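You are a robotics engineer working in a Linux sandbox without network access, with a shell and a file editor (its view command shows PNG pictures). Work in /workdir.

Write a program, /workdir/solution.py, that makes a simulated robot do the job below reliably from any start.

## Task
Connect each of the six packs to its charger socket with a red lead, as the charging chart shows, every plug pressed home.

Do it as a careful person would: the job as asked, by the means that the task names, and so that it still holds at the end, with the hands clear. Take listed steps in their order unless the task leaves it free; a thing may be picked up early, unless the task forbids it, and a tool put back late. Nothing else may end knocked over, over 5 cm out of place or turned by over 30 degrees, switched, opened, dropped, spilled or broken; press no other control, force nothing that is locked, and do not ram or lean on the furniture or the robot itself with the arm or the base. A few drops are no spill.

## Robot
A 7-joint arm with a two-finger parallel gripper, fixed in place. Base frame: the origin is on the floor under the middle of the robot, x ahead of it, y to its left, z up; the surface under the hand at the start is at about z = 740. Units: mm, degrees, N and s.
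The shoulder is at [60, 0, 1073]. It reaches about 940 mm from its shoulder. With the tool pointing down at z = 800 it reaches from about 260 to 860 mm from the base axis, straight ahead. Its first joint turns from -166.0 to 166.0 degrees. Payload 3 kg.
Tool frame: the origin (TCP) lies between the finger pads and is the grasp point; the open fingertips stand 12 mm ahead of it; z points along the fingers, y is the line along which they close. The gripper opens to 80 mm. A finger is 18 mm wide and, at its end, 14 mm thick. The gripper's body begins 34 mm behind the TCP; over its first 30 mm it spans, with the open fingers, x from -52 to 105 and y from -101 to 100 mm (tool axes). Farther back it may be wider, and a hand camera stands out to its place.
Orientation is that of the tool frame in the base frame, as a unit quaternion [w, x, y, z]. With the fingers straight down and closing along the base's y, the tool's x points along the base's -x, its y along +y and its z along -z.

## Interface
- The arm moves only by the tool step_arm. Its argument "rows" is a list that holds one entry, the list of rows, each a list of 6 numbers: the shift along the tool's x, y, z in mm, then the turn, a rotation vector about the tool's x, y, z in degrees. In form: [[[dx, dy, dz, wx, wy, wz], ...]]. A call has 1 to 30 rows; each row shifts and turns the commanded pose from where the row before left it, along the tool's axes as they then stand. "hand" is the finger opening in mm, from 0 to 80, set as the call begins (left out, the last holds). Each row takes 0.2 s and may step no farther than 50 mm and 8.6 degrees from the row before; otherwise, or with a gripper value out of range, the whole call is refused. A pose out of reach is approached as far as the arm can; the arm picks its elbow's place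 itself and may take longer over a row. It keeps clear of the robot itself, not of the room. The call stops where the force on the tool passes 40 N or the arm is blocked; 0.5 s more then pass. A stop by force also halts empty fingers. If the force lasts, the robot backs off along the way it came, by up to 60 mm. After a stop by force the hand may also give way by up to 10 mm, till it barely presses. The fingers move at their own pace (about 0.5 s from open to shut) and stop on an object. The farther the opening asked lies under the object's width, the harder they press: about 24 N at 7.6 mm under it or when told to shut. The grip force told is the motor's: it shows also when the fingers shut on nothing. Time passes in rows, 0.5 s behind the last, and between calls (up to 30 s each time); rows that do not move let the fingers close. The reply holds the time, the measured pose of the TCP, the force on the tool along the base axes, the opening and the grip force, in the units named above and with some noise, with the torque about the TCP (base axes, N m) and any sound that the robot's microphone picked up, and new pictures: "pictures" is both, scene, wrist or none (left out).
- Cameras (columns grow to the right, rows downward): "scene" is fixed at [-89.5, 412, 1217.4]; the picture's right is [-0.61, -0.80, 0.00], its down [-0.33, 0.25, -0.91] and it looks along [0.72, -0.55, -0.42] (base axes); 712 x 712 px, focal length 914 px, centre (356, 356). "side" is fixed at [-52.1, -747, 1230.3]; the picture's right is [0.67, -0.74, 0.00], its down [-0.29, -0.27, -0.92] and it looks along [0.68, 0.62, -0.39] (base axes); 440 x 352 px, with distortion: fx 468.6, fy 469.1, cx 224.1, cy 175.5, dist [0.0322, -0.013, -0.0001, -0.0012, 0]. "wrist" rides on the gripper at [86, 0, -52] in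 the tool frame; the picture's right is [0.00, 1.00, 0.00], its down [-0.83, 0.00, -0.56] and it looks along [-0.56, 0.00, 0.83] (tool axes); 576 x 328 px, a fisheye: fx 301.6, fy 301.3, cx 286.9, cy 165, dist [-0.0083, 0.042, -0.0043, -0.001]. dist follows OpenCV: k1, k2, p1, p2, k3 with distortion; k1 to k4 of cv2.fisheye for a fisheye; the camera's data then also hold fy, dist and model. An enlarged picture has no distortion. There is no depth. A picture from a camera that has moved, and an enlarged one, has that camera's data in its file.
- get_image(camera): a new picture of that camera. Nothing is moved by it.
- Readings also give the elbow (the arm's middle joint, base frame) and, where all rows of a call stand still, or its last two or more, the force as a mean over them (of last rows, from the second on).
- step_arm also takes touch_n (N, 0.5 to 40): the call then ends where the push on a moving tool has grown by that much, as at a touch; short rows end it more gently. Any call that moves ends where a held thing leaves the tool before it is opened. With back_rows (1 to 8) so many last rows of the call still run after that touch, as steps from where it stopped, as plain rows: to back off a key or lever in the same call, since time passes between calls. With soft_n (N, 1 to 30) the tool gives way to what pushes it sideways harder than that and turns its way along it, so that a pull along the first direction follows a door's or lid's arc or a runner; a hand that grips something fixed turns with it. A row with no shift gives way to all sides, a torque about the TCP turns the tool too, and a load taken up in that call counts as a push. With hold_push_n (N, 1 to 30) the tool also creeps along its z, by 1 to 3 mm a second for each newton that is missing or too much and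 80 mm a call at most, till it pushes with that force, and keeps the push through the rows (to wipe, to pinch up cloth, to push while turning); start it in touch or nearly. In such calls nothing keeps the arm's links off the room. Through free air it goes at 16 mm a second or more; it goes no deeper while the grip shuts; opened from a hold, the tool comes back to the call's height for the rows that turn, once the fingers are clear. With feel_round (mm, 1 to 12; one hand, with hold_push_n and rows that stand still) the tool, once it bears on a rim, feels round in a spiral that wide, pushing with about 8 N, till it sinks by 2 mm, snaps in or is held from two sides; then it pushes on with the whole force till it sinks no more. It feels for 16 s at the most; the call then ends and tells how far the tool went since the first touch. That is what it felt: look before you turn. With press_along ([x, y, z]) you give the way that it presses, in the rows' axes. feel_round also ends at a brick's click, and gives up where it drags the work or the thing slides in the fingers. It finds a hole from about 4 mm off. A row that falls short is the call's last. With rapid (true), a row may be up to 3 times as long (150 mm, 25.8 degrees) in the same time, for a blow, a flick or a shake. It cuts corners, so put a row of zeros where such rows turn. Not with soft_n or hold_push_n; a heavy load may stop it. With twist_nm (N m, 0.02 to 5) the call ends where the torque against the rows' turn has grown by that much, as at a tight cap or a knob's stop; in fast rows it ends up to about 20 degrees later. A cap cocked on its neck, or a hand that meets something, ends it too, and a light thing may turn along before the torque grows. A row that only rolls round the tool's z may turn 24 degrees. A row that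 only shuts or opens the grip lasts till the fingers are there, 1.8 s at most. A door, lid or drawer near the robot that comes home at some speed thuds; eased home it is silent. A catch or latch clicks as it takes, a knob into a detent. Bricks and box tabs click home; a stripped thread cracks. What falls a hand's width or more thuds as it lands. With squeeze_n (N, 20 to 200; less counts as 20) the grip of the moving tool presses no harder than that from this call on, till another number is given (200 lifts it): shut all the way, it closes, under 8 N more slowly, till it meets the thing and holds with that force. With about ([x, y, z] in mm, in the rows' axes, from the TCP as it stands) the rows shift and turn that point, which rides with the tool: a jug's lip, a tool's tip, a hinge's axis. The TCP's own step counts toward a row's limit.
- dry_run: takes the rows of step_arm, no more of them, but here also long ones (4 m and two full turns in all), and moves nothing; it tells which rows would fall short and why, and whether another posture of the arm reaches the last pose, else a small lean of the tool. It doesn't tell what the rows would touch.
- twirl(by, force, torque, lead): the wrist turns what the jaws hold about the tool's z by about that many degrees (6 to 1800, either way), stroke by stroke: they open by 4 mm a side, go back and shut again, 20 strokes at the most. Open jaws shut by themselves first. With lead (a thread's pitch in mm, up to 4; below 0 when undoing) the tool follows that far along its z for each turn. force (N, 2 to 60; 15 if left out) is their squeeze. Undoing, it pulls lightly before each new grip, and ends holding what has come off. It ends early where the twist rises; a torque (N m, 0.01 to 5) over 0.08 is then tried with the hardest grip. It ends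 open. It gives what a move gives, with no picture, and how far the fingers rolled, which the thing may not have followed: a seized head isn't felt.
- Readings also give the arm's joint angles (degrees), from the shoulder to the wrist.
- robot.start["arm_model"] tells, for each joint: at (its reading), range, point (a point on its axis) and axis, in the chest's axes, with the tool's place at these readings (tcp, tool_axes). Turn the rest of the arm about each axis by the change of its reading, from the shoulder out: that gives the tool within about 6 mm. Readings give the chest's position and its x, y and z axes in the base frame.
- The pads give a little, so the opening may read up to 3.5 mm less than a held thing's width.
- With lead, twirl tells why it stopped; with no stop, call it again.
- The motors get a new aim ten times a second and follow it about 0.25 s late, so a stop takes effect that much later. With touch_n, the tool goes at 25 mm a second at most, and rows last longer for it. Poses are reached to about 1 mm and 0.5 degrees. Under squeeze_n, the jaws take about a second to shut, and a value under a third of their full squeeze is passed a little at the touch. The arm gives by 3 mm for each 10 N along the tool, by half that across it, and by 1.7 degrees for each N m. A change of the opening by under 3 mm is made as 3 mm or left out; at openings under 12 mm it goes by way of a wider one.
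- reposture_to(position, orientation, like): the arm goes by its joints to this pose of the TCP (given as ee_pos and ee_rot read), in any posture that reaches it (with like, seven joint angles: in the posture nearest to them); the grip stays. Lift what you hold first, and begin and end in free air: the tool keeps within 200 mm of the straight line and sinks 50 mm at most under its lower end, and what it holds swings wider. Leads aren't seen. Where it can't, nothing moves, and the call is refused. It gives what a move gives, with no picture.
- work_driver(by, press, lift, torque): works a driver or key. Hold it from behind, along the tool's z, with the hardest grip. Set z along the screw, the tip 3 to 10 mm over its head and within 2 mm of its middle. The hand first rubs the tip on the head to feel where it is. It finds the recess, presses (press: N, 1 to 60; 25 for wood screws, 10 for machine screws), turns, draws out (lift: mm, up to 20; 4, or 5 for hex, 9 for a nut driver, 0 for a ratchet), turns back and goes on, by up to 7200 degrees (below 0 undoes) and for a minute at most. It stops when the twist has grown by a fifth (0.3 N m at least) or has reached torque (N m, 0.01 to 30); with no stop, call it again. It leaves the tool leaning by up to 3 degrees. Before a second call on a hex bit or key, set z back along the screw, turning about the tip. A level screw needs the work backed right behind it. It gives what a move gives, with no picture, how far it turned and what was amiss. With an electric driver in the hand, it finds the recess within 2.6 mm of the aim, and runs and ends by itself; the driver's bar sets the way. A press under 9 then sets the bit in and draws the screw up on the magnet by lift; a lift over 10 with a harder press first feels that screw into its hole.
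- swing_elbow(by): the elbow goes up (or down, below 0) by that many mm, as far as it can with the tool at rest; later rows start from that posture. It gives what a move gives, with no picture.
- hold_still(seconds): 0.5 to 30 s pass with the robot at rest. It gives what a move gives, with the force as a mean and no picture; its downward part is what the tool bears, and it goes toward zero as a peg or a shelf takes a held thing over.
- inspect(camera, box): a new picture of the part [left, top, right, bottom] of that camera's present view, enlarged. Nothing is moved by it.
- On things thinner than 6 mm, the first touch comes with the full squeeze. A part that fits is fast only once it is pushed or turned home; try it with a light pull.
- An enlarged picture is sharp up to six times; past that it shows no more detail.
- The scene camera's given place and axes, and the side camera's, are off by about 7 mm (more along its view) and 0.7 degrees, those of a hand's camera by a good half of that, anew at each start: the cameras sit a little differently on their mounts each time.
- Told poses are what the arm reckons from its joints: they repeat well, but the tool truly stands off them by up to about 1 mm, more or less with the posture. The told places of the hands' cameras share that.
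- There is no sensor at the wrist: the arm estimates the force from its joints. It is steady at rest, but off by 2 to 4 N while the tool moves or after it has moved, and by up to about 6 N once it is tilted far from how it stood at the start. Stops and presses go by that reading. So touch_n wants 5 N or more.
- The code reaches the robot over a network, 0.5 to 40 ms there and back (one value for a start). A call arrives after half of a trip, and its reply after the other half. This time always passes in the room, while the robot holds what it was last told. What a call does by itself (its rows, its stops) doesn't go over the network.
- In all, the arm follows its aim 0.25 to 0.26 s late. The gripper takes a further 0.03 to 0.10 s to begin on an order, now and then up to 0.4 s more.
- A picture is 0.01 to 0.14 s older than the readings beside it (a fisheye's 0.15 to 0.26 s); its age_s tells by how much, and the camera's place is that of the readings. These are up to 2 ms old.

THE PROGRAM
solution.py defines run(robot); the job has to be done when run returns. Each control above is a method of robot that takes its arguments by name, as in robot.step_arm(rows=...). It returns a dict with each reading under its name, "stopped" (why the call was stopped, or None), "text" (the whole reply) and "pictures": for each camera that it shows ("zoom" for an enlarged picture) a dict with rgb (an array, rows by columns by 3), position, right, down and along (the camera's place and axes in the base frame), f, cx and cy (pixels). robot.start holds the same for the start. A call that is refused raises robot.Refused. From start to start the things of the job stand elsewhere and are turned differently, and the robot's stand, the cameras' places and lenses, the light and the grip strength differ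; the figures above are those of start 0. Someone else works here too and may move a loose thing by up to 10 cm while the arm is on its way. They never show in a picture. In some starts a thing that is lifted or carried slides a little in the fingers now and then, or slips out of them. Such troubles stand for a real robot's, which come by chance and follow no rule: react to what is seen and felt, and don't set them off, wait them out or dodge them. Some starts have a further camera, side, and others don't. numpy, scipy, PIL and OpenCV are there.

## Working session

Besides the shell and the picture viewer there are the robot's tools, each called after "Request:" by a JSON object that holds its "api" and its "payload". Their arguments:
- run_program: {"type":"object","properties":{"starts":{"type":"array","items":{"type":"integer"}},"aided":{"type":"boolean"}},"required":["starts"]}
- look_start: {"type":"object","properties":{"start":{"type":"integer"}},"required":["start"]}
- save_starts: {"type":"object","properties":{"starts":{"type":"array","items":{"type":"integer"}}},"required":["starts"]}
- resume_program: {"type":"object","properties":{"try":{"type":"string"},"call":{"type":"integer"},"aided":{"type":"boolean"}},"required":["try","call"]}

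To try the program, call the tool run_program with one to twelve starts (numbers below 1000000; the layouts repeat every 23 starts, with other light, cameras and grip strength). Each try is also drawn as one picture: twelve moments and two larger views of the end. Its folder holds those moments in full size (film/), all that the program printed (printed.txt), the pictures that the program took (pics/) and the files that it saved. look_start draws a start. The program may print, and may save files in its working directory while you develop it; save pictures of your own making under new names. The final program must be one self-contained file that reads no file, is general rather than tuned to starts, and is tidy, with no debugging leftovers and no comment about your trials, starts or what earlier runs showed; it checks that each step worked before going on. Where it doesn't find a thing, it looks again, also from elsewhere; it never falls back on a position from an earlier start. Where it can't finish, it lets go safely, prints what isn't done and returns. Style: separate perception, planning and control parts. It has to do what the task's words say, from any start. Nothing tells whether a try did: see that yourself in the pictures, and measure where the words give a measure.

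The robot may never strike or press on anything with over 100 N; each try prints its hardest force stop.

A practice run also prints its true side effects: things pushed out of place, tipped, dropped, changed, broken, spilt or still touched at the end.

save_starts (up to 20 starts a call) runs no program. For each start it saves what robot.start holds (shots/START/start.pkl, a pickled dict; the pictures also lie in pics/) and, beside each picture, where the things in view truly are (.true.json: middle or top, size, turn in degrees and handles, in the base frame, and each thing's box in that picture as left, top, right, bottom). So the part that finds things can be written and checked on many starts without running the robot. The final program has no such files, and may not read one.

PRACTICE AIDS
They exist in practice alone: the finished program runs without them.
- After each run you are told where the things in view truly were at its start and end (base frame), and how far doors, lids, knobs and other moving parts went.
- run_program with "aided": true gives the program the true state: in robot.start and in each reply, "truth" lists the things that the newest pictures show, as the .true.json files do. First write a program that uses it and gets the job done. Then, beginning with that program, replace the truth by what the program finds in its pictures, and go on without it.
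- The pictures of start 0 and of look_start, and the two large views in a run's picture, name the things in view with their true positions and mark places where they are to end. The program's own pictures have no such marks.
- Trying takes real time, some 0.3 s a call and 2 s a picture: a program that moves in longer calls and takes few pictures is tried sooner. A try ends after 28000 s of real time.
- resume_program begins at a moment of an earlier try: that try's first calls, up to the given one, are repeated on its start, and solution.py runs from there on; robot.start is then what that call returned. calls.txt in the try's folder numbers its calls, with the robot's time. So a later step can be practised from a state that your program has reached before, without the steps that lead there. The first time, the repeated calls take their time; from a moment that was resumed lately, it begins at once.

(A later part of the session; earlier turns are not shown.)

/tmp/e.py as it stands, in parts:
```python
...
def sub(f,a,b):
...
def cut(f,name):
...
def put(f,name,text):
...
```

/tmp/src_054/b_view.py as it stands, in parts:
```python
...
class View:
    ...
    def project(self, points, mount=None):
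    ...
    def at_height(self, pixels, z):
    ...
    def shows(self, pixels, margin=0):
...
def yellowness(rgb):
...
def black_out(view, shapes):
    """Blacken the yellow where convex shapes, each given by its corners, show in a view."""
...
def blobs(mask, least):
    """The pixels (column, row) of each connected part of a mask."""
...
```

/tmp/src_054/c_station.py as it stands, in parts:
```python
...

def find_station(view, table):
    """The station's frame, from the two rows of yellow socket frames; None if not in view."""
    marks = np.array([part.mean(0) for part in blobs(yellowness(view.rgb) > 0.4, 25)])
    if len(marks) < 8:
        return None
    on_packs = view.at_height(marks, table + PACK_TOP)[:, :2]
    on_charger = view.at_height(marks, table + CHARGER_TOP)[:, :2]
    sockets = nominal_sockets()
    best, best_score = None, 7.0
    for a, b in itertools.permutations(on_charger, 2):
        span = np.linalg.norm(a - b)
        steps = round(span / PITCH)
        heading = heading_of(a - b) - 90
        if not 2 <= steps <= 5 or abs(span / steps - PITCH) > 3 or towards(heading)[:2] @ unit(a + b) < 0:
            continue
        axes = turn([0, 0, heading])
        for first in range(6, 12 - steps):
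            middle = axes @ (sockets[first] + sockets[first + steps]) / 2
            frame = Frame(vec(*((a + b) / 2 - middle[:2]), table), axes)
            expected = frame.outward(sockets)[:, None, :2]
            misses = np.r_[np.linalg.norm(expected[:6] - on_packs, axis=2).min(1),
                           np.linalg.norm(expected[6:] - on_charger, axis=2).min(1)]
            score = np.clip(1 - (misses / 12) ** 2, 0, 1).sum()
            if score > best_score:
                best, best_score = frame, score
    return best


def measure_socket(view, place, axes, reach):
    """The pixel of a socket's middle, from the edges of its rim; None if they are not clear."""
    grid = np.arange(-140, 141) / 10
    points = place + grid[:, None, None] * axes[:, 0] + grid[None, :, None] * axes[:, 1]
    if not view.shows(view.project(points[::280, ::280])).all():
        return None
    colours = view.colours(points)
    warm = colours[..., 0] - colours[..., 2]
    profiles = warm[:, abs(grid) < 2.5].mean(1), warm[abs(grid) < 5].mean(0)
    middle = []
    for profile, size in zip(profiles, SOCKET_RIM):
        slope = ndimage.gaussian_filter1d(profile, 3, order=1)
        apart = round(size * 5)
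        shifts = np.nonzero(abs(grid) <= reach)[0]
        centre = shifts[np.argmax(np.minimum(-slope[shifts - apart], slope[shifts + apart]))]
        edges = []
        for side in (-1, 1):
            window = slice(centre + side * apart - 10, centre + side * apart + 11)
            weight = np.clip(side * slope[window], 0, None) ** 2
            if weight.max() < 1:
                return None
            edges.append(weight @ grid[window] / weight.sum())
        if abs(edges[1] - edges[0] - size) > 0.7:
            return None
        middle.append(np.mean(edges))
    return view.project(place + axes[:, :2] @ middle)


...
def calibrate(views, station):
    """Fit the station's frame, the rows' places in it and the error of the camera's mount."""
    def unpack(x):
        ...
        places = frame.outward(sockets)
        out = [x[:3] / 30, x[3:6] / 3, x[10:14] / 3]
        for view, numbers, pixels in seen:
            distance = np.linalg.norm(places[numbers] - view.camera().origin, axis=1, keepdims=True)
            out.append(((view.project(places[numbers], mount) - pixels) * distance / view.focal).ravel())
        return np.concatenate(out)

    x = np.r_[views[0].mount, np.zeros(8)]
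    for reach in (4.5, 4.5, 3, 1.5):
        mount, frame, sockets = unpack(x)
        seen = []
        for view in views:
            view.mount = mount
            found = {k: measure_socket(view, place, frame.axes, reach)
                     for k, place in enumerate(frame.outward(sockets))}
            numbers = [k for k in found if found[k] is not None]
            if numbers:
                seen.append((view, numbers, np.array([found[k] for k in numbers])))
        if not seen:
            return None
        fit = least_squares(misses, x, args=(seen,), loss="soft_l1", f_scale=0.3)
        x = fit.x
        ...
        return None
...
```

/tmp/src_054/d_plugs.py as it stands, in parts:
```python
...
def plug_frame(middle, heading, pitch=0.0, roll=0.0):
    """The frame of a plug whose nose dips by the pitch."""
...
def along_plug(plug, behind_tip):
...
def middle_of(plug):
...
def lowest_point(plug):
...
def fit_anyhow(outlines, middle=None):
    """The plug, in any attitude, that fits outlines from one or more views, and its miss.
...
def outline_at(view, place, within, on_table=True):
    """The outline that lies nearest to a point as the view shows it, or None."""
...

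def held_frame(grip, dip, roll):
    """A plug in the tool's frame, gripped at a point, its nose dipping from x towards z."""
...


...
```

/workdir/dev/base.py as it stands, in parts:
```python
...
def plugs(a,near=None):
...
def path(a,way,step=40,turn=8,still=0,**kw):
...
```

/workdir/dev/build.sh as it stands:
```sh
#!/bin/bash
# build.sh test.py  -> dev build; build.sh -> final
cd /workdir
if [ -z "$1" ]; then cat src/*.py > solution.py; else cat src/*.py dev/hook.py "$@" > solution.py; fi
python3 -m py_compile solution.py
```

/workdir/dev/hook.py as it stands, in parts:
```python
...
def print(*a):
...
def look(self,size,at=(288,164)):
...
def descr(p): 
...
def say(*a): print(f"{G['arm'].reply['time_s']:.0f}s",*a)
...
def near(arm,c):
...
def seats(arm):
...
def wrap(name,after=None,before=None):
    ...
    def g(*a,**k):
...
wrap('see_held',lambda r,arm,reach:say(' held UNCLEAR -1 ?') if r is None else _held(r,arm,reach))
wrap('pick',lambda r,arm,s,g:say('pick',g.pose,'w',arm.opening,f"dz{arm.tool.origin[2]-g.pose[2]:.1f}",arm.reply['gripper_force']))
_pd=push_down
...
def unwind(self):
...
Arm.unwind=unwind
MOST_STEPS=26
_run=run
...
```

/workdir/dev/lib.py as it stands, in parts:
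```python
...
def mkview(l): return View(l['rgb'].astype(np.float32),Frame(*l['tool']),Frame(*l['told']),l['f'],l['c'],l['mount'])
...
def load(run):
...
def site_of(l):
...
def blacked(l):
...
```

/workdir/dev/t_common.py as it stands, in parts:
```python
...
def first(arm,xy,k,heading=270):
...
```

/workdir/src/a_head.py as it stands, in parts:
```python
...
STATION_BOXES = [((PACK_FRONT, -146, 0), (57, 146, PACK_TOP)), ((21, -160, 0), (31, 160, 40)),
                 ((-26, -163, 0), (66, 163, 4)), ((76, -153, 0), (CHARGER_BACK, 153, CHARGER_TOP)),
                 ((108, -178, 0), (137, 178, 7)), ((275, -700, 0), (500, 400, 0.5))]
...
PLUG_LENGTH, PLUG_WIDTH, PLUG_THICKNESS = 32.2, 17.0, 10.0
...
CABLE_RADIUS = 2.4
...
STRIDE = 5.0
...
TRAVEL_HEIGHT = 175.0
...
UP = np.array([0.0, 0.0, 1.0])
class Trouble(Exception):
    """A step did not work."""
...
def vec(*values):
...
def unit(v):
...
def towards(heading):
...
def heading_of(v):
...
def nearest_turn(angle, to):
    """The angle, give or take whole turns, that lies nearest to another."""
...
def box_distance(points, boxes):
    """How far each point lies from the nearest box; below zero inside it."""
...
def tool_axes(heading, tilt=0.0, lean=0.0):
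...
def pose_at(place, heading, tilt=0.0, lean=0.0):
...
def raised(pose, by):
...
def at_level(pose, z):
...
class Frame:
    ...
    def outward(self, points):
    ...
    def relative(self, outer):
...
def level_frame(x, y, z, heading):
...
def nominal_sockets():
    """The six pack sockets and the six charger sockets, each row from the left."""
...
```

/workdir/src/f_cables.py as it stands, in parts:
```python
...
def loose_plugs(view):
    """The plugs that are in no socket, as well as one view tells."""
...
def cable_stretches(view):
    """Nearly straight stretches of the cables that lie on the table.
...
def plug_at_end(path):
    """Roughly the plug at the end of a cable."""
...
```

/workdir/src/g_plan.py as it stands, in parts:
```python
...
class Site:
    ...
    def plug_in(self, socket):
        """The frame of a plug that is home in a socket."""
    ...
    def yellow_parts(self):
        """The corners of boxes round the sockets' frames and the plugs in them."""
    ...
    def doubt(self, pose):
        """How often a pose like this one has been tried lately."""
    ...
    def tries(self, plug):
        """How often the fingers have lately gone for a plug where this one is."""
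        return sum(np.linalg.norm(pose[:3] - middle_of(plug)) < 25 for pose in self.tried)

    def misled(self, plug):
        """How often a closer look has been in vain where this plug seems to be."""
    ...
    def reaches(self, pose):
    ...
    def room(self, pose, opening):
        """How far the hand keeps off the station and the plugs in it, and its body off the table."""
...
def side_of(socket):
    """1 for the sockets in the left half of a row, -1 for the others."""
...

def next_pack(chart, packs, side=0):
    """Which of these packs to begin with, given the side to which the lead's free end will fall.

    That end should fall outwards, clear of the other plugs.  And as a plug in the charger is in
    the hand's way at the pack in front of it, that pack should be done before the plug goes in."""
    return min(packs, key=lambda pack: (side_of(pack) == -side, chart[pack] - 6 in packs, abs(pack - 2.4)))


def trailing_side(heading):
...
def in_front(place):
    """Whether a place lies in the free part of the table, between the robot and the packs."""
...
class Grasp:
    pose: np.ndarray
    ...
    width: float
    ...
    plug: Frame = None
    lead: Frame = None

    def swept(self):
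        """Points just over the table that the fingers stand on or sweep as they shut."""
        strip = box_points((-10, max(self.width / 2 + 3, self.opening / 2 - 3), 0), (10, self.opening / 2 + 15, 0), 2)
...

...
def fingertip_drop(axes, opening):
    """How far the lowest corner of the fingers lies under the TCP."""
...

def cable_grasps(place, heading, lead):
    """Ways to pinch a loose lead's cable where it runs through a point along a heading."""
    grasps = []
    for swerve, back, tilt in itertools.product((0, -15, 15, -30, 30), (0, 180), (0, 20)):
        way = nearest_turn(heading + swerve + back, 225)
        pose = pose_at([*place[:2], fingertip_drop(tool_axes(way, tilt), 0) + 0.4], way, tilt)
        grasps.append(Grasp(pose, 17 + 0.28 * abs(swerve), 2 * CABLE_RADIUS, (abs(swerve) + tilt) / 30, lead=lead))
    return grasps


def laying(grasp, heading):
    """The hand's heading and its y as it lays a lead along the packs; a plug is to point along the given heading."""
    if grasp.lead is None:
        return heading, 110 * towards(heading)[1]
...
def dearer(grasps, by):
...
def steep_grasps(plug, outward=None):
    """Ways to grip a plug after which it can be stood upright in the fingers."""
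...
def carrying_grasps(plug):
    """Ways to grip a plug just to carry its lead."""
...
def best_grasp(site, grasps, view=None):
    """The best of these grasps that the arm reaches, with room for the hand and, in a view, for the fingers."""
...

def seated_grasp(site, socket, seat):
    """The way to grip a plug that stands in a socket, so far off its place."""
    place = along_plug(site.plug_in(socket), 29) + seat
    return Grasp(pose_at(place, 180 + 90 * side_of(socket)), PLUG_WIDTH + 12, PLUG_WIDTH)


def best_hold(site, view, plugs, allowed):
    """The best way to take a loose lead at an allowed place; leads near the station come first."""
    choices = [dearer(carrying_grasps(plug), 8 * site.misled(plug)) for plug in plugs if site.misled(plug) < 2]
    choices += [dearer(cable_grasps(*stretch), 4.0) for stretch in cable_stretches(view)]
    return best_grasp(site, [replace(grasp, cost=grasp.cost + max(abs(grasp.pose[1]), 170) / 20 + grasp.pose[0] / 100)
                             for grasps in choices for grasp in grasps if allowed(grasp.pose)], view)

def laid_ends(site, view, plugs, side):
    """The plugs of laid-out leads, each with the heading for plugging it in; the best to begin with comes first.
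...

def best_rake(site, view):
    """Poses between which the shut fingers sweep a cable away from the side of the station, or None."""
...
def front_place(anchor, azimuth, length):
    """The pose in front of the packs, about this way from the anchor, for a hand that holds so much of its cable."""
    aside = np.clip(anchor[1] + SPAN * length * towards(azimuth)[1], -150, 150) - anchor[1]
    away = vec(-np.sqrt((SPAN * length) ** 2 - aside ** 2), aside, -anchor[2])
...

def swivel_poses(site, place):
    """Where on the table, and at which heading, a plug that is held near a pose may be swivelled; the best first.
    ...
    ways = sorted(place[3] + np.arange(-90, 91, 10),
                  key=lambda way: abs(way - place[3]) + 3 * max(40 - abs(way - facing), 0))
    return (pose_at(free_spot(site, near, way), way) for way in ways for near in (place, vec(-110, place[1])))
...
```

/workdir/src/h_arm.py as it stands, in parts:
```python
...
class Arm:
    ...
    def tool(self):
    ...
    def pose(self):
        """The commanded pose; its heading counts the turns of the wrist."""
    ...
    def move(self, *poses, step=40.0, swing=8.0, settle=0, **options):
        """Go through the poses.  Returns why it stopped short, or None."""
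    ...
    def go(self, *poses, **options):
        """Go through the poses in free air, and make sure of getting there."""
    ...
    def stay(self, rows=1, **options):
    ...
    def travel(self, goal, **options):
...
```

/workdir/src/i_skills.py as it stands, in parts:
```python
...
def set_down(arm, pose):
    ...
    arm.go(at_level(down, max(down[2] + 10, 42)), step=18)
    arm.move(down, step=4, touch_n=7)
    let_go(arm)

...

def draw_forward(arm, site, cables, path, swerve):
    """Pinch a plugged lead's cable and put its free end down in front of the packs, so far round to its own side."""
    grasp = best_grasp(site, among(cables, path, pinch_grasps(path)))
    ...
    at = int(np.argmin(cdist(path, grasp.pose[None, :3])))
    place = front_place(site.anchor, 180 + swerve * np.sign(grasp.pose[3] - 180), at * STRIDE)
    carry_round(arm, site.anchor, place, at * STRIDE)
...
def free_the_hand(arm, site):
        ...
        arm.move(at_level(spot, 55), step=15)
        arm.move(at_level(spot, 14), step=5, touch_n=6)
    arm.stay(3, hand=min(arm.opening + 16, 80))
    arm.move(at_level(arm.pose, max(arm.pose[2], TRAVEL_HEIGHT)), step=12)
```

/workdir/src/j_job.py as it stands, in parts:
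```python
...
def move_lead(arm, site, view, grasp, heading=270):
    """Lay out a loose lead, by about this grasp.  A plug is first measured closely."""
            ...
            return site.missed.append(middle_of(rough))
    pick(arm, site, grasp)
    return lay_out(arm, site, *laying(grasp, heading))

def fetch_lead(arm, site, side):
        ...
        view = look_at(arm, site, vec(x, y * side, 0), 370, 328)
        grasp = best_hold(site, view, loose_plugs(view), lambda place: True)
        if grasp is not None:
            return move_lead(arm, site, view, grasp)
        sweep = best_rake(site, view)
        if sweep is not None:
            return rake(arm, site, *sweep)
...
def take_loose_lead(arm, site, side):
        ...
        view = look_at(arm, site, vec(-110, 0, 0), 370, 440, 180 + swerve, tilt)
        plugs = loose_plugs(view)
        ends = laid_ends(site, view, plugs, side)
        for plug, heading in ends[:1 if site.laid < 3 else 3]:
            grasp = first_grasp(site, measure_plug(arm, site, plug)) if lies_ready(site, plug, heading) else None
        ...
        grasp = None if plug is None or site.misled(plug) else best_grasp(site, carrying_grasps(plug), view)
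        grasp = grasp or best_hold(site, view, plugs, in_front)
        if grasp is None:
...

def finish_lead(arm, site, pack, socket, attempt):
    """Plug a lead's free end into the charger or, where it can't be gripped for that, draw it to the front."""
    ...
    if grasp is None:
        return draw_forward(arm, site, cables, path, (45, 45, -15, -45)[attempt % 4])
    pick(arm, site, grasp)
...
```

```bash
cd /workdir && cp -r src /tmp/src_056 && python3 - <<'E'
exec(open('/workdir/dev/lib.py').read())
D=load('056_start111');l=[l for l in D['log'] if 'frame' in l and l['t']<617][-1];s=site_of(l);s.anchor=s.sockets[0]
for c,h,p,r in (((-127,131,9.3),120,1,-61),((-83,85,10),128,0,-60),((-51,66,14),154,27,-86),((-80,99,9),124,4,-94)):
    pl=plug_frame(vec(*c),h,p,r);pl.origin+=3*pl.axes[:,0]
    out=heading_of(pl.axes[:,0]+0.5*unit(pl.origin-s.anchor))
    G=steep_grasps(pl,out)
    print(c,len(G),[(g.pose.round(0).tolist(),round(g.cost,1),s.reaches(g.pose),round(s.room(g.pose,g.opening),1)) for g in sorted(G,key=lambda g:g.cost)[:3]],max([s.room(g.pose,g.opening) for g in G],default=None))
E
grep -A2 -E "^(570|616)s plug" runs/056_start111/dbg.txt | cut -c1-140; grep -E "^543s TR" runs/056_start111/dbg.txt
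```

```text
(-127, 131, 9.3) 38 [([-122.0, 123.0, 18.0, 124.0, 46.0, 0.0], np.float64(2.1), np.True_, np.float64(-9.0)), ([-122.0, 122.0, 18.0, 118.0, 46.0, 0.0], np.float64(2.2), np.True_, np.float64(-4.7)), ([-121.0, 124.0, 19.0, 124.0, 46.0, 12.0], np.float64(2.2), np.True_, np.float64(-9.7))] -4.1297066912298135
(-83, 85, 10) 28 [([-76.0, 79.0, 19.0, 131.0, 46.0, 12.0], np.float64(2.3), np.True_, np.float64(-16.3)), ([-76.0, 79.0, 19.0, 137.0, 46.0, 12.0], np.float64(2.3), np.True_, np.float64(-15.8)), ([-76.0, 78.0, 19.0, 125.0, 46.0, 12.0], np.float64(2.3), np.True_, np.float64(-16.1))] -15.816723043765258
(-51, 66, 14) 126 [([-45.0, 63.0, 27.0, 157.0, 29.0, 0.0], np.float64(0.8), np.True_, np.float64(-7.9)), ([-45.0, 63.0, 27.0, 151.0, 29.0, 0.0], np.float64(0.8), np.True_, np.float64(-9.1)), ([-45.0, 63.0, 27.0, 163.0, 29.0, 0.0], np.float64(0.9), np.True_, np.float64(-9.0))] -2.2207504941546006
(-80, 99, 9) 90 [([-75.0, 91.0, 18.0, 125.0, 44.0, 0.0], np.float64(1.3), np.True_, np.float64(-9.5)), ([-75.0, 91.0, 18.0, 131.0, 44.0, 0.0], np.float64(1.4), np.True_, np.float64(-9.6)), ([-74.0, 91.0, 18.0, 137.0, 44.0, 0.0], np.float64(1.5), np.True_, np.float64(-11.0))] -0.16676772713851307
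570s plug [-83.7  85.3  10. ] h128 p-0 r-60 err[-0.4 -0.2  0.1] tilt90
   end off 1.3 1.00
577s pick [-63.8  58.8  12.4 104.1   0.    0. ] w 3.8 dz3.7 29.8
--
616s plug [-127.5  131.6    9.5] h120 p1 r-61 err[-0.4 -0.  -0.4] tilt90
   end off 2.5 0.94
624s pick [-112.4  105.4   12.4  135.     0.     0. ] w 3.5 dz0.2 30.0
543s TROUBLE in pick the fingers came down on something [-55.5  68.5  17.7 172.6  -0.3  -0.4] 22.1 
```

```bash
cd /workdir && python3 - <<'E'
exec(open('dev/e.py').read())
f='src/c_station.py'
sub(f,'''def find_station(view, table):
    """The station's frame, from the two rows of yellow socket frames; None if not in view."""
    marks = np.array([part.mean(0) for part in blobs(yellowness(view.rgb) > 0.4, 25)])
''','''def yellow_marks(view):
    """The pixel in the middle of each yellow patch."""
    return np.array([part.mean(0) for part in blobs(yellowness(view.rgb) > 0.4, 25)]).reshape(-1, 2)


def find_station(view, table):
    """The station's frame, from the two rows of yellow socket frames; None if not in view."""
    marks = yellow_marks(view)
''')
sub(f,'''def measure_socket(''','''def rough_shift(view, places):
    """By how much the yellow frames in a view lie off these places of the sockets."""
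    marks = yellow_marks(view)
    shifts = [min(view.at_height(marks, place[2]) - place, key=np.linalg.norm, default=np.zeros(3))
              for place in places if view.shows(view.project(place), 20)]
    return np.median(shifts, 0) if shifts else np.zeros(3)


def measure_socket(''')
sub(f,'''    for reach in (4.5, 4.5, 3, 1.5):
        mount, frame, sockets = unpack(x)
        seen = []
        for view in views:
            view.mount = mount
            found = {k: measure_socket(view, place, frame.axes, reach)
                     for k, place in enumerate(frame.outward(sockets))}
''','''    for reach in (4.5, 4.0, 3.0, 1.5):
        mount, frame, sockets = unpack(x)
        seen = []
        for view in views:
            view.mount = mount
            places = frame.outward(sockets)
            if reach > 4:
                places += rough_shift(view, places)
            found = {k: measure_socket(view, place, frame.axes, reach) for k, place in enumerate(places)}
''')
E
cat > /tmp/t1.py <<'E'
exec(open('/workdir/dev/lib.py').read())
import os,time
for run in sorted(glob.glob('runs/056_*'))+sorted(glob.glob('runs/053_*')):
    run=os.path.basename(run)
    D=load(run);L=[l for l in D['log'] if l['tag']=='measure_site']
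    for k in range(0,len(L),6):
        out=[]
        for off in ((0,0,0,0),(10,-10,5,1.5),(-12,6,-8,-1.5)):
            V=[mkview(l) for l in L[k:k+6]]
            r=calibrate(V,level_frame(*off))
            out.append(None if r is None else r[1].origin.round(1).tolist())
        print(run,k,out,[round(float(np.linalg.norm(rough_shift(mkview(l),nominal_sockets())))) for l in L[k:k+6]])
E
python3 /tmp/t1.py
```

```text
056_start101 0 [[-0.0, 0.6, -0.1], [-0.0, 0.6, -0.1], [-0.0, 0.6, -0.1]] [1, 2, 1, 2, 2, 2]
056_start102 0 [[7.9, 0.2, 0.2], [7.9, 0.2, 0.1], [7.9, 0.2, 0.1]] [2, 8, 10, 11, 11, 12]
056_start105 0 [[7.6, 5.6, 0.0], [7.6, 5.6, 0.0], [7.6, 5.6, 0.0]] [2, 11, 13, 13, 12, 12]
056_start105 6 [[7.7, 5.7, 0.1], [7.7, 5.7, 0.1], [7.7, 5.7, 0.1]] [2, 11, 13, 13, 12, 13]
056_start105 12 [[7.7, 5.7, 0.0], [7.7, 5.7, 0.0], [7.7, 5.7, 0.0]] [2, 11, 12, 13, 11, 11]
056_start106 0 [[1.2, 2.5, -1.1], [1.2, 2.5, -1.1], [1.2, 2.5, -1.1]] [0, 4, 5, 4, 3, 4]
056_start108 0 [[-2.1, -0.7, 0.3], [-2.1, -0.7, 0.3], [-2.1, -0.7, 0.3]] [1, 3, 3, 3, 3, 3]
056_start111 0 [[-0.2, 3.5, 0.1], [-0.2, 3.5, 0.1], [-0.2, 3.5, 0.1]] [1, 4, 4, 4, 3, 4]
056_start112 0 [[1.1, 2.5, 0.4], [1.1, 2.5, 0.4], [1.1, 2.5, 0.4]] [1, 2, 3, 2, 2, 1]
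056_start113 0 [[-0.3, -1.0, -0.3], [-0.3, -1.0, -0.3], [-0.3, -1.0, -0.3]] [1, 2, 1, 1, 1, 0]
056_start114 0 [[5.2, 4.6, -0.1], [5.2, 4.6, -0.1], [5.2, 4.6, -0.1]] [5, 4, 5, 10, 10, 8]
056_start84 0 [[-3.5, -2.9, 0.0], [-3.5, -2.9, 0.0], [-3.5, -2.9, 0.0]] [1, 5, 5, 8, 7, 7]
056_start93 0 [[2.9, 2.4, -0.5], [2.9, 2.4, -0.5], [2.9, 2.4, -0.5]] [2, 3, 4, 4, 5, 4]
056_start95 0 [[-4.6, 0.4, 0.5], [-4.6, 0.4, 0.5], [-4.6, 0.4, 0.5]] [1, 6, 7, 6, 6, 7]
053_start69 0 [[2.3, -1.8, -0.5], [2.3, -1.8, -0.5], [2.3, -1.8, -0.5]] [1, 3, 3, 4, 6, 6]
053_start71 0 [[0.2, -1.6, 0.5], [0.2, -1.6, 0.5], [0.2, -1.6, 0.5]] [1, 1, 1, 3, 3, 2]
053_start73 0 [[-3.5, -0.4, 0.2], [-3.5, -0.4, 0.2], [-3.5, -0.4, 0.2]] [1, 4, 4, 6, 5, 5]
053_start74 0 [[1.7, -2.0, 0.3], [1.7, -2.0, 0.3], [1.7, -2.0, 0.3]] [3, 2, 2, 3, 3, 5]
053_start75 0 [[3.8, 2.1, -0.3], [3.8, 2.1, -0.2], [3.8, 2.1, -0.3]] [2, 7, 8, 4, 5, 5]
053_start76 0 [[-0.4, 0.7, 0.6], [-0.4, 0.7, 0.6], [-0.4, 0.7, 0.6]] [1, 1, 0, 2, 2, 2]
053_start77 0 [[1.6, -6.3, 0.6], [1.6, -6.3, 0.6], [1.6, -6.3, 0.6]] [3, 7, 6, 7, 7, 9]
053_start80 0 [[-2.0, -2.3, -0.6], [-2.0, -2.3, -0.6], [-2.0, -2.3, -0.6]] [1, 5, 4, 6, 5, 5]
053_start81 0 [[-2.1, 1.3, -0.2], [-2.1, 1.3, -0.2], [-2.1, 1.3, -0.2]] [0, 3, 3, 3, 3, 4]
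053_start84 0 [[-3.5, -2.8, -0.3], [-3.5, -2.8, -0.3], [-3.5, -2.8, -0.3]] [1, 5, 5, 7, 7, 7]
053_start86 0 [[-0.2, -6.5, -0.0], [-0.2, -6.5, -0.0], [-0.2, -6.5, -0.0]] [10, 3, 2, 12, 12, 10]
053_start87 0 [[-2.8, 1.1, -0.2], [-2.8, 1.1, -0.2], [-2.8, 1.1, -0.2]] [1, 4, 4, 4, 3, 4]
```

```bash
cd /workdir && python3 - <<'E'
exec(open('dev/e.py').read())
f='src/g_plan.py'
put(f,'best_hold','''
def inner_first(grasps):
    """The grasps, each the dearer the farther it lies from the middle of the station's front."""
    return [replace(grasp, cost=grasp.cost + max(abs(grasp.pose[1]), 170) / 20 + grasp.pose[0] / 100) for grasp in grasps]


def plug_hold(site, view, plugs):
    """The best way to take a loose lead by one of these plugs."""
    return best_grasp(site, inner_first(grasp for plug in plugs if site.misled(plug) < 2
                                        for grasp in dearer(carrying_grasps(plug), 8 * site.misled(plug))), view)


def cable_hold(site, view, stretches):
    """The best way to take a loose lead by one of these stretches of cable."""
    return best_grasp(site, inner_first(grasp for stretch in stretches for grasp in cable_grasps(*stretch)), view)
''')
put(f,'cable_grasps','''
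def cable_grasps(place, heading, lead):
    """Ways to pinch a loose lead's cable where it runs through a point along a heading.

    A lead that hangs by its middle gets a kink, so the nearer to an end, the better."""
    grasps = []
    for swerve, back, tilt in itertools.product((0, -15, 15, -30, 30), (0, 180), (0, 20)):
        way = nearest_turn(heading + swerve + back, 225)
        pose = pose_at([*place[:2], fingertip_drop(tool_axes(way, tilt), 0) + 0.4], way, tilt)
        cost = (abs(swerve) + tilt) / 30 - np.linalg.norm(place - lead.origin) / 20
        grasps.append(Grasp(pose, 17 + 0.28 * abs(swerve), 2 * CABLE_RADIUS, cost, lead=lead))
    return grasps
''')
put(f,'best_rake','''
def best_rake(site, plugs, stretches):
    """Poses between which the shut fingers sweep a plug or a cable away from an end of the station, or None."""
    things = [(place, along, CABLE_RADIUS, 0.6) for place, along, _ in stretches]
    things += [(along_plug(plug, behind_tip), heading_of(plug.axes[:, 0]), PLUG_WIDTH / 2, level)
               for plug in plugs if not site.misled(plug) > 2 for behind_tip in (24, 16, 8) for level in (2.5, 5.7)]
    best, most = None, -np.inf
    for place, along, radius, level in things:
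        side, across = np.sign(place[1]), towards(along + 90)
        if abs(across[1]) < 0.6 or abs(place[1]) < 150 or box_distance(place, STATION_BOXES[:5]) > 70:
            continue
        inward = -side * np.sign(across[1]) * across
        for swerve, tilt in itertools.product((0, -15, 15, -30, 30), (32, 16, 44)):
            heading = 180 + 90 * side + swerve
            edge = place * [1, 1, 0] + inward * (radius + 3 + 14 * abs(towards(heading) @ towards(along))) + level * UP
            start = pose_at(edge - tool_axes(heading, tilt) @ [-9, 0, 12], heading, tilt)
            end = start + vec(-25, 75 * side, 0.3, 0, 0, 0)
            if all(site.reaches(pose) for pose in (start, end, at_level(end, 130))):
                room = site.room(start, 0)
                worth = min(room, 5) - abs(swerve) / 20 - abs(tilt - 28) / 20 + 4 * abs(across[1]) + radius - level
                if room > 1.5 and worth - 3 * site.doubt(start) > most:
                    best, most = (start, end), worth - 3 * site.doubt(start)
    return best
''')
E
cat > /tmp/t2.py <<'E'
exec(open('/workdir/dev/lib.py').read())
import os,time
np.set_printoptions(precision=0)
for run in sorted(glob.glob('runs/056_*'))+sorted(glob.glob('runs/053_*')):
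    run=os.path.basename(run)
    D=load(run);L=[l for l in D['log'] if l['tag']=='take_loose_lead'][:1]+[l for l in D['log'] if l['tag']=='fetch_lead'][:6]
    seen=[]
    for l in L:
        v=blacked(l);s=site_of(l)
        for p in loose_plugs(v):
            m=middle_of(p)
            if abs(m[1])<150 or m[0]>70 or box_distance(m,STATION_BOXES[:5])>65 or any(np.linalg.norm(m-q)<8 for q in seen): continue
            seen.append(m);o=[]
            for pl in (set(),{0,5}):
                s.plugged=pl;g=plug_hold(s,v,[p]);o.append(None if g is None else round(s.room(g.pose,g.opening),1))
            r=best_rake(s,[p],[])
            if None in o or min(o)<1.5: print(run,int(run.split('start')[1])%23,round(l['t']),m,round(heading_of(p.axes[:,0])),o,None if r is None else (r[0],round(s.room(r[0],0),1)))
E
python3 /tmp/t2.py | sed 's/np.float64//g'
```

```text
056_start101 9 218 [ 34. 190.   5.] 166 [None, None] (array([ 23., 180.,  17., 270.,  44.,   0.]), (5.0))
056_start101 9 618 [  47. -169.    5.] -173 [None, None] None
056_start102 10 241 [  1. 167.   5.] 180 [None, None] None
056_start102 10 1326 [  34. -189.    5.] 176 [(1.1), (1.1)] (array([  43., -179.,   17.,   90.,   44.,    0.]), (3.8))
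056_start106 14 34 [-36. 185.   5.] -178 [(1.7), None] (array([-44., 171.,  17., 270.,  32.,   0.]), (5.5))
056_start106 14 619 [  -6. -174.    5.] -164 [None, None] (array([ -18., -163.,   21.,   90.,   44.,    0.]), (1.7))
056_start108 16 40 [ -5. 176.   5.] 164 [None, None] (array([-17., 162.,  21., 270.,  32.,   0.]), (1.8))
056_start108 16 807 [  63. -195.    5.] -175 [None, None] (array([  69., -180.,   17.,   90.,   32.,    0.]), (8.6))
056_start111 19 35 [ -21. -181.    5.] -178 [None, None] (array([ -30., -171.,   17.,   90.,   44.,    0.]), (3.4))
056_start111 19 233 [ 10. 184.   5.] 170 [None, None] (array([ -1., 173.,  17., 270.,  44.,   0.]), (5.1))
056_start112 20 32 [-50. 190.   5.] -158 [(2.7), None] (array([-36., 177.,  17., 270.,  32.,   0.]), (6.6))
056_start112 20 608 [   8. -186.    5.] -165 [None, None] (array([  -4., -175.,   17.,   90.,   44.,    0.]), (6.1))
056_start113 21 635 [  4. 174.   5.] 173 [None, None] (array([  2., 163.,  21., 270.,  44.,   0.]), (1.7))
056_start114 22 646 [-19. 177.   5.] -179 [None, None] (array([-11., 168.,  17., 270.,  44.,   0.]), (1.6))
056_start84 15 638 [-29. 175.   5.] 177 [None, None] (array([-38., 162.,  21., 270.,  32.,   0.]), (1.7))
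056_start93 1 41 [  9. 181.   5.] -173 [None, None] (array([  2., 169.,  17., 270.,  44.,   0.]), (1.7))
056_start95 3 657 [ 10. 183.   5.] 150 [None, None] (array([ -6., 173.,  17., 270.,  44.,   0.]), (5.2))
053_start69 0 32 [ -56. -193.    5.] 161 [(6.4), None] (array([ -44., -179.,   17.,   90.,   32.,    0.]), (9.1))
053_start69 0 484 [ 34. 195.   5.] 166 [(2.0), (1.2)] (array([ 30., 180.,  17., 270.,  32.,   0.]), (5.8))
053_start71 2 38 [-16. 199.   5.] 175 [(2.7), None] (array([ -9., 184.,  17., 270.,  32.,   0.]), (11.0))
053_start71 2 581 [  -8. -188.    5.] -165 [None, None] (array([ -20., -174.,   17.,   90.,   32.,    0.]), (5.8))
053_start73 4 32 [ -41. -196.    5.] 176 [(4.9), None] (array([ -32., -183.,   17.,   90.,   32.,    0.]), (10.1))
053_start73 4 32 [-30. 179.   5.] 178 [None, None] (array([-38., 169.,  17., 270.,  44.,   0.]), (2.1))
053_start73 4 215 [  -6. -166.    5.] 159 [None, None] None
053_start74 5 557 [ -20. -181.    5.] -177 [None, None] (array([ -29., -171.,   17.,   90.,   44.,    0.]), (3.3))
053_start74 5 557 [  64. -213.    5.] 177 [(6.1), None] (array([  72., -200.,   17.,   90.,   32.,    0.]), (23.9))
053_start75 6 32 [-37. 186.   5.] 179 [(3.2), None] (array([-45., 173.,  17., 270.,  32.,   0.]), (6.9))
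053_start75 6 206 [-26. 221.   5.] -176 [(2.7), None] (array([-17., 207.,  17., 270.,  32.,   0.]), (25.1))
053_start76 7 37 [ 18. 199.   5.] 170 [(2.3), None] (array([ 24., 182.,  17., 270.,  32.,   0.]), (8.3))
053_start76 7 557 [  -4. -202.    5.] -172 [(2.7), None] (array([   2., -187.,   17.,   90.,   32.,    0.]), (12.6))
053_start77 8 37 [-21. 172.   5.] 176 [None, None] (array([-30., 157.,  21., 255.,  32.,   0.]), (1.6))
053_start77 8 597 [  42. -169.    5.] -171 [None, None] None
053_start77 8 597 [  53. -223.    5.] -171 [None, None] (array([  59., -206.,   17.,   90.,   32.,    0.]), (25.1))
053_start80 11 532 [ 17. 179.   5.] 163 [None, None] (array([  5., 168.,  17., 270.,  44.,   0.]), (1.6))
053_start81 12 38 [ -4. 185.   5.] -175 [None, None] (array([ -3., 174.,  17., 270.,  44.,   0.]), (5.5))
053_start84 15 32 [-28. 176.   5.] 180 [None, None] (array([-36., 163.,  21., 270.,  32.,   0.]), (2.0))
053_start86 17 39 [  3. 186.   5.] 168 [None, None] (array([ -8., 173.,  17., 270.,  32.,   0.]), (4.7))
053_start87 18 31 [ -43. -188.    5.] 179 [(6.3), None] (array([ -35., -175.,   17.,   90.,   32.,    0.]), (5.9))
053_start87 18 675 [ -8. 181.   5.] -179 [None, None] (array([ -0., 172.,  17., 270.,  44.,   0.]), (3.8))
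```

```bash
cd /workdir && python3 - <<'E'
import glob,re
for f in sorted(glob.glob('runs/056_start*/dbg.txt'))+sorted(glob.glob('runs/053_start*/dbg.txt')):
    out=[];half=False
    for line in open(f):
        m=re.match(r'(\d+)s (PACK|CHARGER|UNPLUGGED)',line)
        if m: half=m[2]=='PACK';out.append('|' if m[2]=='CHARGER' else '')
        if half: continue
        m=re.match(r'(\d+)s pick \[ *([-\d.]+) +([-\d.]+) +([-\d.]+) +([-\d.]+) +([-\d.]+).*\] w ([\d.]+)',line)
        if m:
            x,y,w=float(m[2]),float(m[3]),float(m[7])
            out.append(f"C({x:.0f},{y:.0f})" if w<6 else 'f' if x<-90 and float(m[6])>30 else 'r' if x<-90 else f"B" if x>120 else 'P')
        if 'RAKED' in line: out.append('RAKE')
        if 'TROUBLE' in line and 'fetch' not in line: out.append('!')
    n=int(f.split('start')[1].split('/')[0]);print(f.split('/')[1],n%23,''.join(out))
E
```

```text
056_start101 9 Pf|Bf|Pf|Pf|C(148,-195)f|Pf|
056_start102 10 Pf|Bf!C(-224,-69)rrf|Pf|rf|Pf|C(137,-205)f|
056_start105 13 !
056_start106 14 Pf|Pf|Pf|Pf|Pf|
056_start108 16 Pf|Pf|C(168,175)!C(-211,-66)rf|Bf|Pf|Pf|
056_start111 19 Pf|Bf|C(2,73)!C(-64,59)C(-112,105)r!r|Pf|Pf|Brf|Pf|!!PPP!rf
056_start112 20 Pf|C(174,190)f|Pf|Pf|C(169,-167)f|Pf|
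056_start113 21 Pf|Pf|Pf|Bf|rf|Pf|P
056_start114 22 Pf|Pf|rf|Bf|Pf|Pf|
056_start84 15 C(-32,-198)!PrfPf|!Prf|!C(60,177)!C(-121,60)C(-158,-21)C(-150,2)P!!rrf
056_start93 1 Pf|Pf|Brf|Pf|Pf|Pf|
056_start95 3 Pf|Pf|Pf|Pf|Pf|
053_start69 0 Pf|C(181,-188)C(-213,-65)rf|Pf|Prrrrrr!r!rrr!rrrrrr!r!!rrrrrr!rrr!rr!rrrrrr!rrr!r!rrr!!!rrrrrr!rrr!!rr!
053_start71 2 Pf|Pf|Pf|Pf|rf|!!C(168,-173)rf|
053_start73 4 Pf|Bf|Pf|Pf|Pf|C(77,184)rf|
053_start74 5 Pf|Pf|Pf|Brf!f!Pf!f!rrf!rrrf!f|Prf|Pf|
053_start75 6 Pf|Pf|Pf|Pf|Prrrrr!rC(-136,15)rC(-137,39)rC(-136,-87)!rf!!!C(-190,-170)!rr!rr!!rr!!
053_start76 7 Bf|Pf|Pf|Pf|Pf|Pf|
053_start77 8 Bf|Pf|rf|BrfPrrrrrr!rrrrrr!rrrrrr!rrrrrr!rrrrrr!rrrrrr!rrrrrr!rrrrrr!rrrrrr!rrrrrr!rrrrrr!rrrrrr!!
053_start80 11 C(-34,-214)rf|rfPf|!C(176,171)rf|Pf|Pf
053_start81 12 Pf|Bf|Bf|Pf|f|Pf|
053_start84 15 C(-34,-199)f!!!!Pf|Prf!rf!Pr!C(-107,5)Pf|P
053_start86 17 Bf|Pf|Pf|rf|Pf|Pf|
053_start87 18 Pf|Pf!f|Pf|Pf|Bf|Pf|
```

```bash
cd /workdir && python3 - <<'E'
exec(open('dev/e.py').read())
f='src/g_plan.py'
cut(f,'inner_first');cut(f,'cable_hold')
put(f,'plug_hold','''
def best_hold(site, view, plugs, stretches):
    """The best way to take a loose lead by one of these plugs or stretches of cable; the inner leads come first."""
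    choices = [dearer(carrying_grasps(plug), 8 * site.misled(plug)) for plug in plugs if site.misled(plug) < 2]
    choices += [dearer(cable_grasps(*stretch), 4.0) for stretch in stretches]
    return best_grasp(site, [replace(grasp, cost=grasp.cost + max(abs(grasp.pose[1]), 170) / 20 + grasp.pose[0] / 100)
                             for grasps in choices for grasp in grasps], view)
''')
sub(f,"cost = (abs(swerve) + tilt) / 30 - np.linalg.norm(place - lead.origin) / 20","cost = (abs(swerve) + tilt) / 30 + max(60 - np.linalg.norm(place - lead.origin), 0) / 10")
sub(f,"for plug in plugs if not site.misled(plug) > 2 for behind_tip","for plug in plugs for behind_tip")
put(f,'next_pack','''
def next_pack(chart, packs, side=0):
    """Which of these packs to begin with, given the side to which the lead's free end will fall.

    That end should fall outwards, clear of the other plugs.  A lead with a short way to go bulges
    over the sockets next to it, so such leads come last; the others are done from the middle outwards."""
    return min(packs, key=lambda pack: (side_of(pack) == -side, abs(chart[pack] - 6 - pack) < 2, abs(pack - 2.4)))
''')
sub(f,"3 * max(40 - abs(way - facing), 0))","3 * max(55 - abs(way - facing), 0))")
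f='src/j_job.py'
sub(f,'''        grasp = best_hold(site, view, loose_plugs(view), lambda place: True)
        if grasp is not None:
            return move_lead(arm, site, view, grasp)
        sweep = best_rake(site, view)
''','''        plugs, stretches = loose_plugs(view), cable_stretches(view)
        grasp = best_hold(site, view, plugs, stretches)
        if grasp is not None:
            return move_lead(arm, site, view, grasp)
        sweep = best_rake(site, plugs, stretches)
''')
sub(f,'''        plugs = loose_plugs(view)
        ends = laid_ends(site, view, plugs, side)
''','''        plugs = [plug for plug in loose_plugs(view) if in_front(middle_of(plug))]
        stretches = [(place, way, lead) for place, way, lead in cable_stretches(view) if in_front(lead.origin + [20, 0, 0])]
        ends = laid_ends(site, view, plugs, side)
''')
sub(f,"grasp = grasp or best_hold(site, view, plugs, in_front)","grasp = grasp or best_hold(site, view, plugs, stretches)")
E
grep -n "in_front" src/*.py
```

```text
src/g_plan.py:119:def in_front(place):
src/g_plan.py:275:    ends = [(plug, bend_of(view, plug)) for plug in plugs if in_front(plug.origin) and plug.origin[0] < -70]
src/j_job.py:39:        plugs = [plug for plug in loose_plugs(view) if in_front(middle_of(plug))]
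src/j_job.py:40:        stretches = [(place, way, lead) for place, way, lead in cable_stretches(view) if in_front(lead.origin + [20, 0, 0])]
```

```bash
cd /workdir && python3 - <<'E'
exec(open('dev/e.py').read())
f='src/d_plugs.py'
sub(f,'''def held_frame(''','''def plug_near(view, plug):
    """A plug that touches the table, as a close view shows it near where it was; None if that is not clear."""
    outline = outline_at(view, middle_of(plug), 45)
    if outline is None or lowest_point(plug) > 4:
        return None
    now, miss = fit_anyhow([outline])
    return now if miss < 0.6 and now.axes[:, 0] @ plug.axes[:, 0] > 0.5 else None


def held_frame(''')
f='src/g_plan.py'
sub(f,"- middle_of(plug)) < 25 for pose in self.tried","- middle_of(plug)) < 40 for pose in self.tried")
sub(f,'''    lead: Frame = None

    def swept''','''    lead: Frame = None
    aside: float = 0.0  # how far off along x the fingers come down

    def swept''')
put(f,'seated_grasp','''
def seated_grasp(site, socket, seat):
    """The way to grip a plug that stands so far off its place in a socket, from the side away from the cables."""
    place = along_plug(site.plug_in(socket), 29) + seat
    return Grasp(pose_at(place, 180), PLUG_THICKNESS + 18, PLUG_THICKNESS, aside=-26 if socket < 6 else 26)


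def grasp_like(site, grasp, plug):
    """The way to grip a plug that has moved which differs least from a grasp; None if the hand has no room."""
    grasps = sorted(steep_grasps(plug, grasp.pose[3]), key=lambda new: new.cost + abs(new.pose[5] - grasp.pose[5]) / 40)
    return next((new for new in grasps if site.reaches(new.pose) and site.room(new.pose, new.opening) > 1), None)
''')
sub(f,'''def swivel_poses(''','''def draw_azimuth(anchor, end, heading, attempt):
    """Which way from its anchor a lead's free end is put down by a hand that has taken it at this heading.

    An end that is in front of the packs already is swung round so that it points away from them."""
    if not in_front(middle_of(end)):
        return 180 + 45 * np.sign(heading - 180)
    askew = nearest_turn(heading_of(end.axes[:, 0]) - heading_of(end.origin - anchor), 0)
    return 180 - np.clip(askew + (0, 20, -20)[attempt % 3], -45, 45)


def swivel_poses(''')
sub(f,"towards(azimuth)[1], -150, 150) - anchor[1]","towards(azimuth)[1], -180, 180) - anchor[1]")
f='src/i_skills.py'
put(f,'pick','''
def come_down(arm, pose):
    arm.move(pose, step=4, touch_n=7)
    if arm.tool.origin[2] > pose[2] + 4:
        raise Trouble("the fingers came down on something")


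def follow_plug(arm, site, grasp):
    """Go after a free plug if the hand, bearing on its cable, has pushed it ahead.  Returns the grasp as it is then."""
    for _ in range(3):
        arm.stay(2)
        view = arm.look(220, at=(287, 218))
        black_out(view, site.yellow_parts())
        plug = plug_near(view, grasp.plug)
        if plug is None or np.linalg.norm(along_plug(plug, 27) - along_plug(grasp.plug, 27)) < 5:
            break
        grasp = grasp_like(site, grasp, plug)
        if grasp is None:
            raise Trouble("a plug has slid to where the hand has no room")
        arm.go(raised(arm.pose, 12), raised(grasp.pose, 12), step=6, swing=4, hand=grasp.opening)
        come_down(arm, grasp.pose)
    return grasp


def pick(arm, site, grasp):
    """Lower the open fingers round a thing and shut them on it.  Returns the grasp as it was made."""
    site.tried.append(grasp.pose)
    back = pose_at(UP - min(np.tan(np.radians(grasp.pose[4])), 0) * towards(grasp.pose[3]), 0)
    landing = grasp.pose + vec(grasp.aside, 0, 0, 0, 0, 0)
    hover = landing + 60 * back
    arm.travel(at_level(hover, max(hover[2], TRAVEL_HEIGHT + 15)), hand=grasp.opening)
    arm.unwind()
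    arm.go(hover)
    arm.go(landing + 14 * back, step=15)
    come_down(arm, landing)
    if grasp.aside:
        arm.go(grasp.pose, step=4)
    if site.anchor is not None and grasp.plug is not None:
        grasp = follow_plug(arm, site, grasp)
    if arm.stay(4, hand=0):
        arm.move(raised(grasp.pose, 1.5), step=4)
        arm.stay(4, hand=0)
    if not (arm.holding and grasp.width - 3.5 < arm.opening < grasp.width + 3):
        arm.stay(3, hand=grasp.opening)
        raise Trouble("the fingers did not shut on what they were meant to")
    return grasp
''')
put(f,'let_go','''
def let_go(arm, wide=0):
    """Open the fingers a little and take the hand straight up.  Where they have room, they open wide on the way."""
    opening = min(arm.opening + 16, 80)
    if arm.stay(3, hand=opening):
        arm.stay(3, hand=opening)
    arm.go(raised(arm.pose, 30), step=10)
    if wide > opening:
        arm.stay(3, hand=wide)
    arm.move(at_level(arm.pose, max(arm.pose[2], TRAVEL_HEIGHT)), step=20)
''')
sub(f,'''    arm.move(down, step=4, touch_n=7)
    let_go(arm)''','''    arm.move(down, step=4, touch_n=7)
    let_go(arm, wide=60)''')
sub(f,'''def draw_forward(arm, site, cables, path, swerve):
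    """Pinch a plugged lead's cable and put its free end down in front of the packs, so far round to its own side."""''','''def draw_forward(arm, site, cables, path, attempt):
    """Pinch a plugged lead's cable and put its free end down in front of the packs."""''')
sub(f,"180 + swerve * np.sign(grasp.pose[3] - 180), at * STRIDE)","draw_azimuth(site.anchor, plug_at_end(path), grasp.pose[3], attempt), at * STRIDE)")
sub(f,'''        arm.move(at_level(spot, 14), step=5, touch_n=6)
    arm.stay(3, hand=min(arm.opening + 16, 80))
    arm.move(at_level(arm.pose, max(arm.pose[2], TRAVEL_HEIGHT)), step=12)''','''        arm.move(at_level(spot, 14), step=5, touch_n=6)
        with suppress(Trouble):
            let_go(arm, wide=60)
    arm.move(at_level(arm.pose, max(arm.pose[2], TRAVEL_HEIGHT)), step=12)''')
f='src/j_job.py'
sub(f,"(45, 45, -15, -45)[attempt % 4])","attempt)")
sub(f,'''    pick(arm, site, grasp)
    held = arm.tool.relative(grasp.plug)''','''    grasp = pick(arm, site, grasp)
    held = arm.tool.relative(grasp.plug)''')
f='dev/hook.py'
sub(f,"wrap('pick',lambda r,arm,s,g:say('pick',g.pose,","wrap('pick',lambda g,arm,s,g0:say('pick',g.pose,")
sub(f,"MOST_STEPS=26","""wrap('plug_near',lambda r,v,p:say('near none') if r is None else say('near',f"off{np.linalg.norm(along_plug(r,27)-along_plug(p,27)):.1f}",descr(r),near(G['arm'],along_plug(r,19))))
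MOST_STEPS=26""")
E
grep -n "def unplug" -A8 src/i_skills.py; grep -n "def reseat" -A10 src/i_skills.py; cat dev/t_a.py | head -30
```

```text
411:def unplug(arm, site, socket):
412-    """Pull a plug out of its socket and lift its lead clear of the others."""
413-    grasp = seated_grasp(site, socket, np.zeros(3))
414-    pick(arm, site, grasp)
415-    site.plugged.discard(socket)
416-    arm.go(raised(grasp.pose, 20), step=4)
417-    arm.go(at_level(grasp.pose, 270), step=15)
418-
419-
400:def reseat(arm, site, socket, seat):
401-    """Grip a plug that stands out or askew in its socket, set it upright and press it home."""
402-    grasp = seated_grasp(site, socket, seat)
403-    pick(arm, site, grasp)
404-    unloaded = arm.force[2]
405-    arm.move(grasp.pose - vec(*seat[:2], 0, 0, 0, 0), step=2)
406-    push_down(arm, 24, unloaded)
407-    arm.move(at_level(arm.pose, arm.tool.origin[2] - 1), step=4)
408-    let_go(arm)
409-
410-
_sg=second_grasp
FORCED=set()
def second_grasp(site,cables,path,plug):
    k=int(round(2.5-site.anchor[1]/50))
    if k in (1,2,5) and k not in FORCED:
        FORCED.add(k);return None
    return _sg(site,cables,path,plug)
MOST_STEPS=24
```

```bash
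cd /workdir && cat > dev/t_a.py <<'E'
_sg=second_grasp
FORCED=set()
def second_grasp(site,cables,path,plug):
    k=int(round(2.5-site.anchor[1]/50))
    if k in (1,3) and k not in FORCED:
        FORCED.add(k);return None
    return _sg(site,cables,path,plug)
_sp=secure_plugs
def secure_plugs(arm,site,presses):
    done=_sp(arm,site,presses)
    if done and 'tilt' not in FORCED:
        FORCED.add('tilt');rng=np.random.default_rng(int(arm.reply['time_s']*10))
        for k in (rng.integers(6),6+rng.integers(6)):
            g=seated_grasp(site,k,np.zeros(3));pick(arm,site,g)
            d=towards((0 if k<6 else 180)+rng.uniform(-60,60))*10
            arm.move(g.pose+vec(*d[:2],1.5,0,0,0),step=2);let_go(arm);say('TILTED',k,d,seats(arm))
        return False
    return done
MOST_STEPS=26
E
dev/build.sh dev/t_a.py
```

```text
(no output)
```

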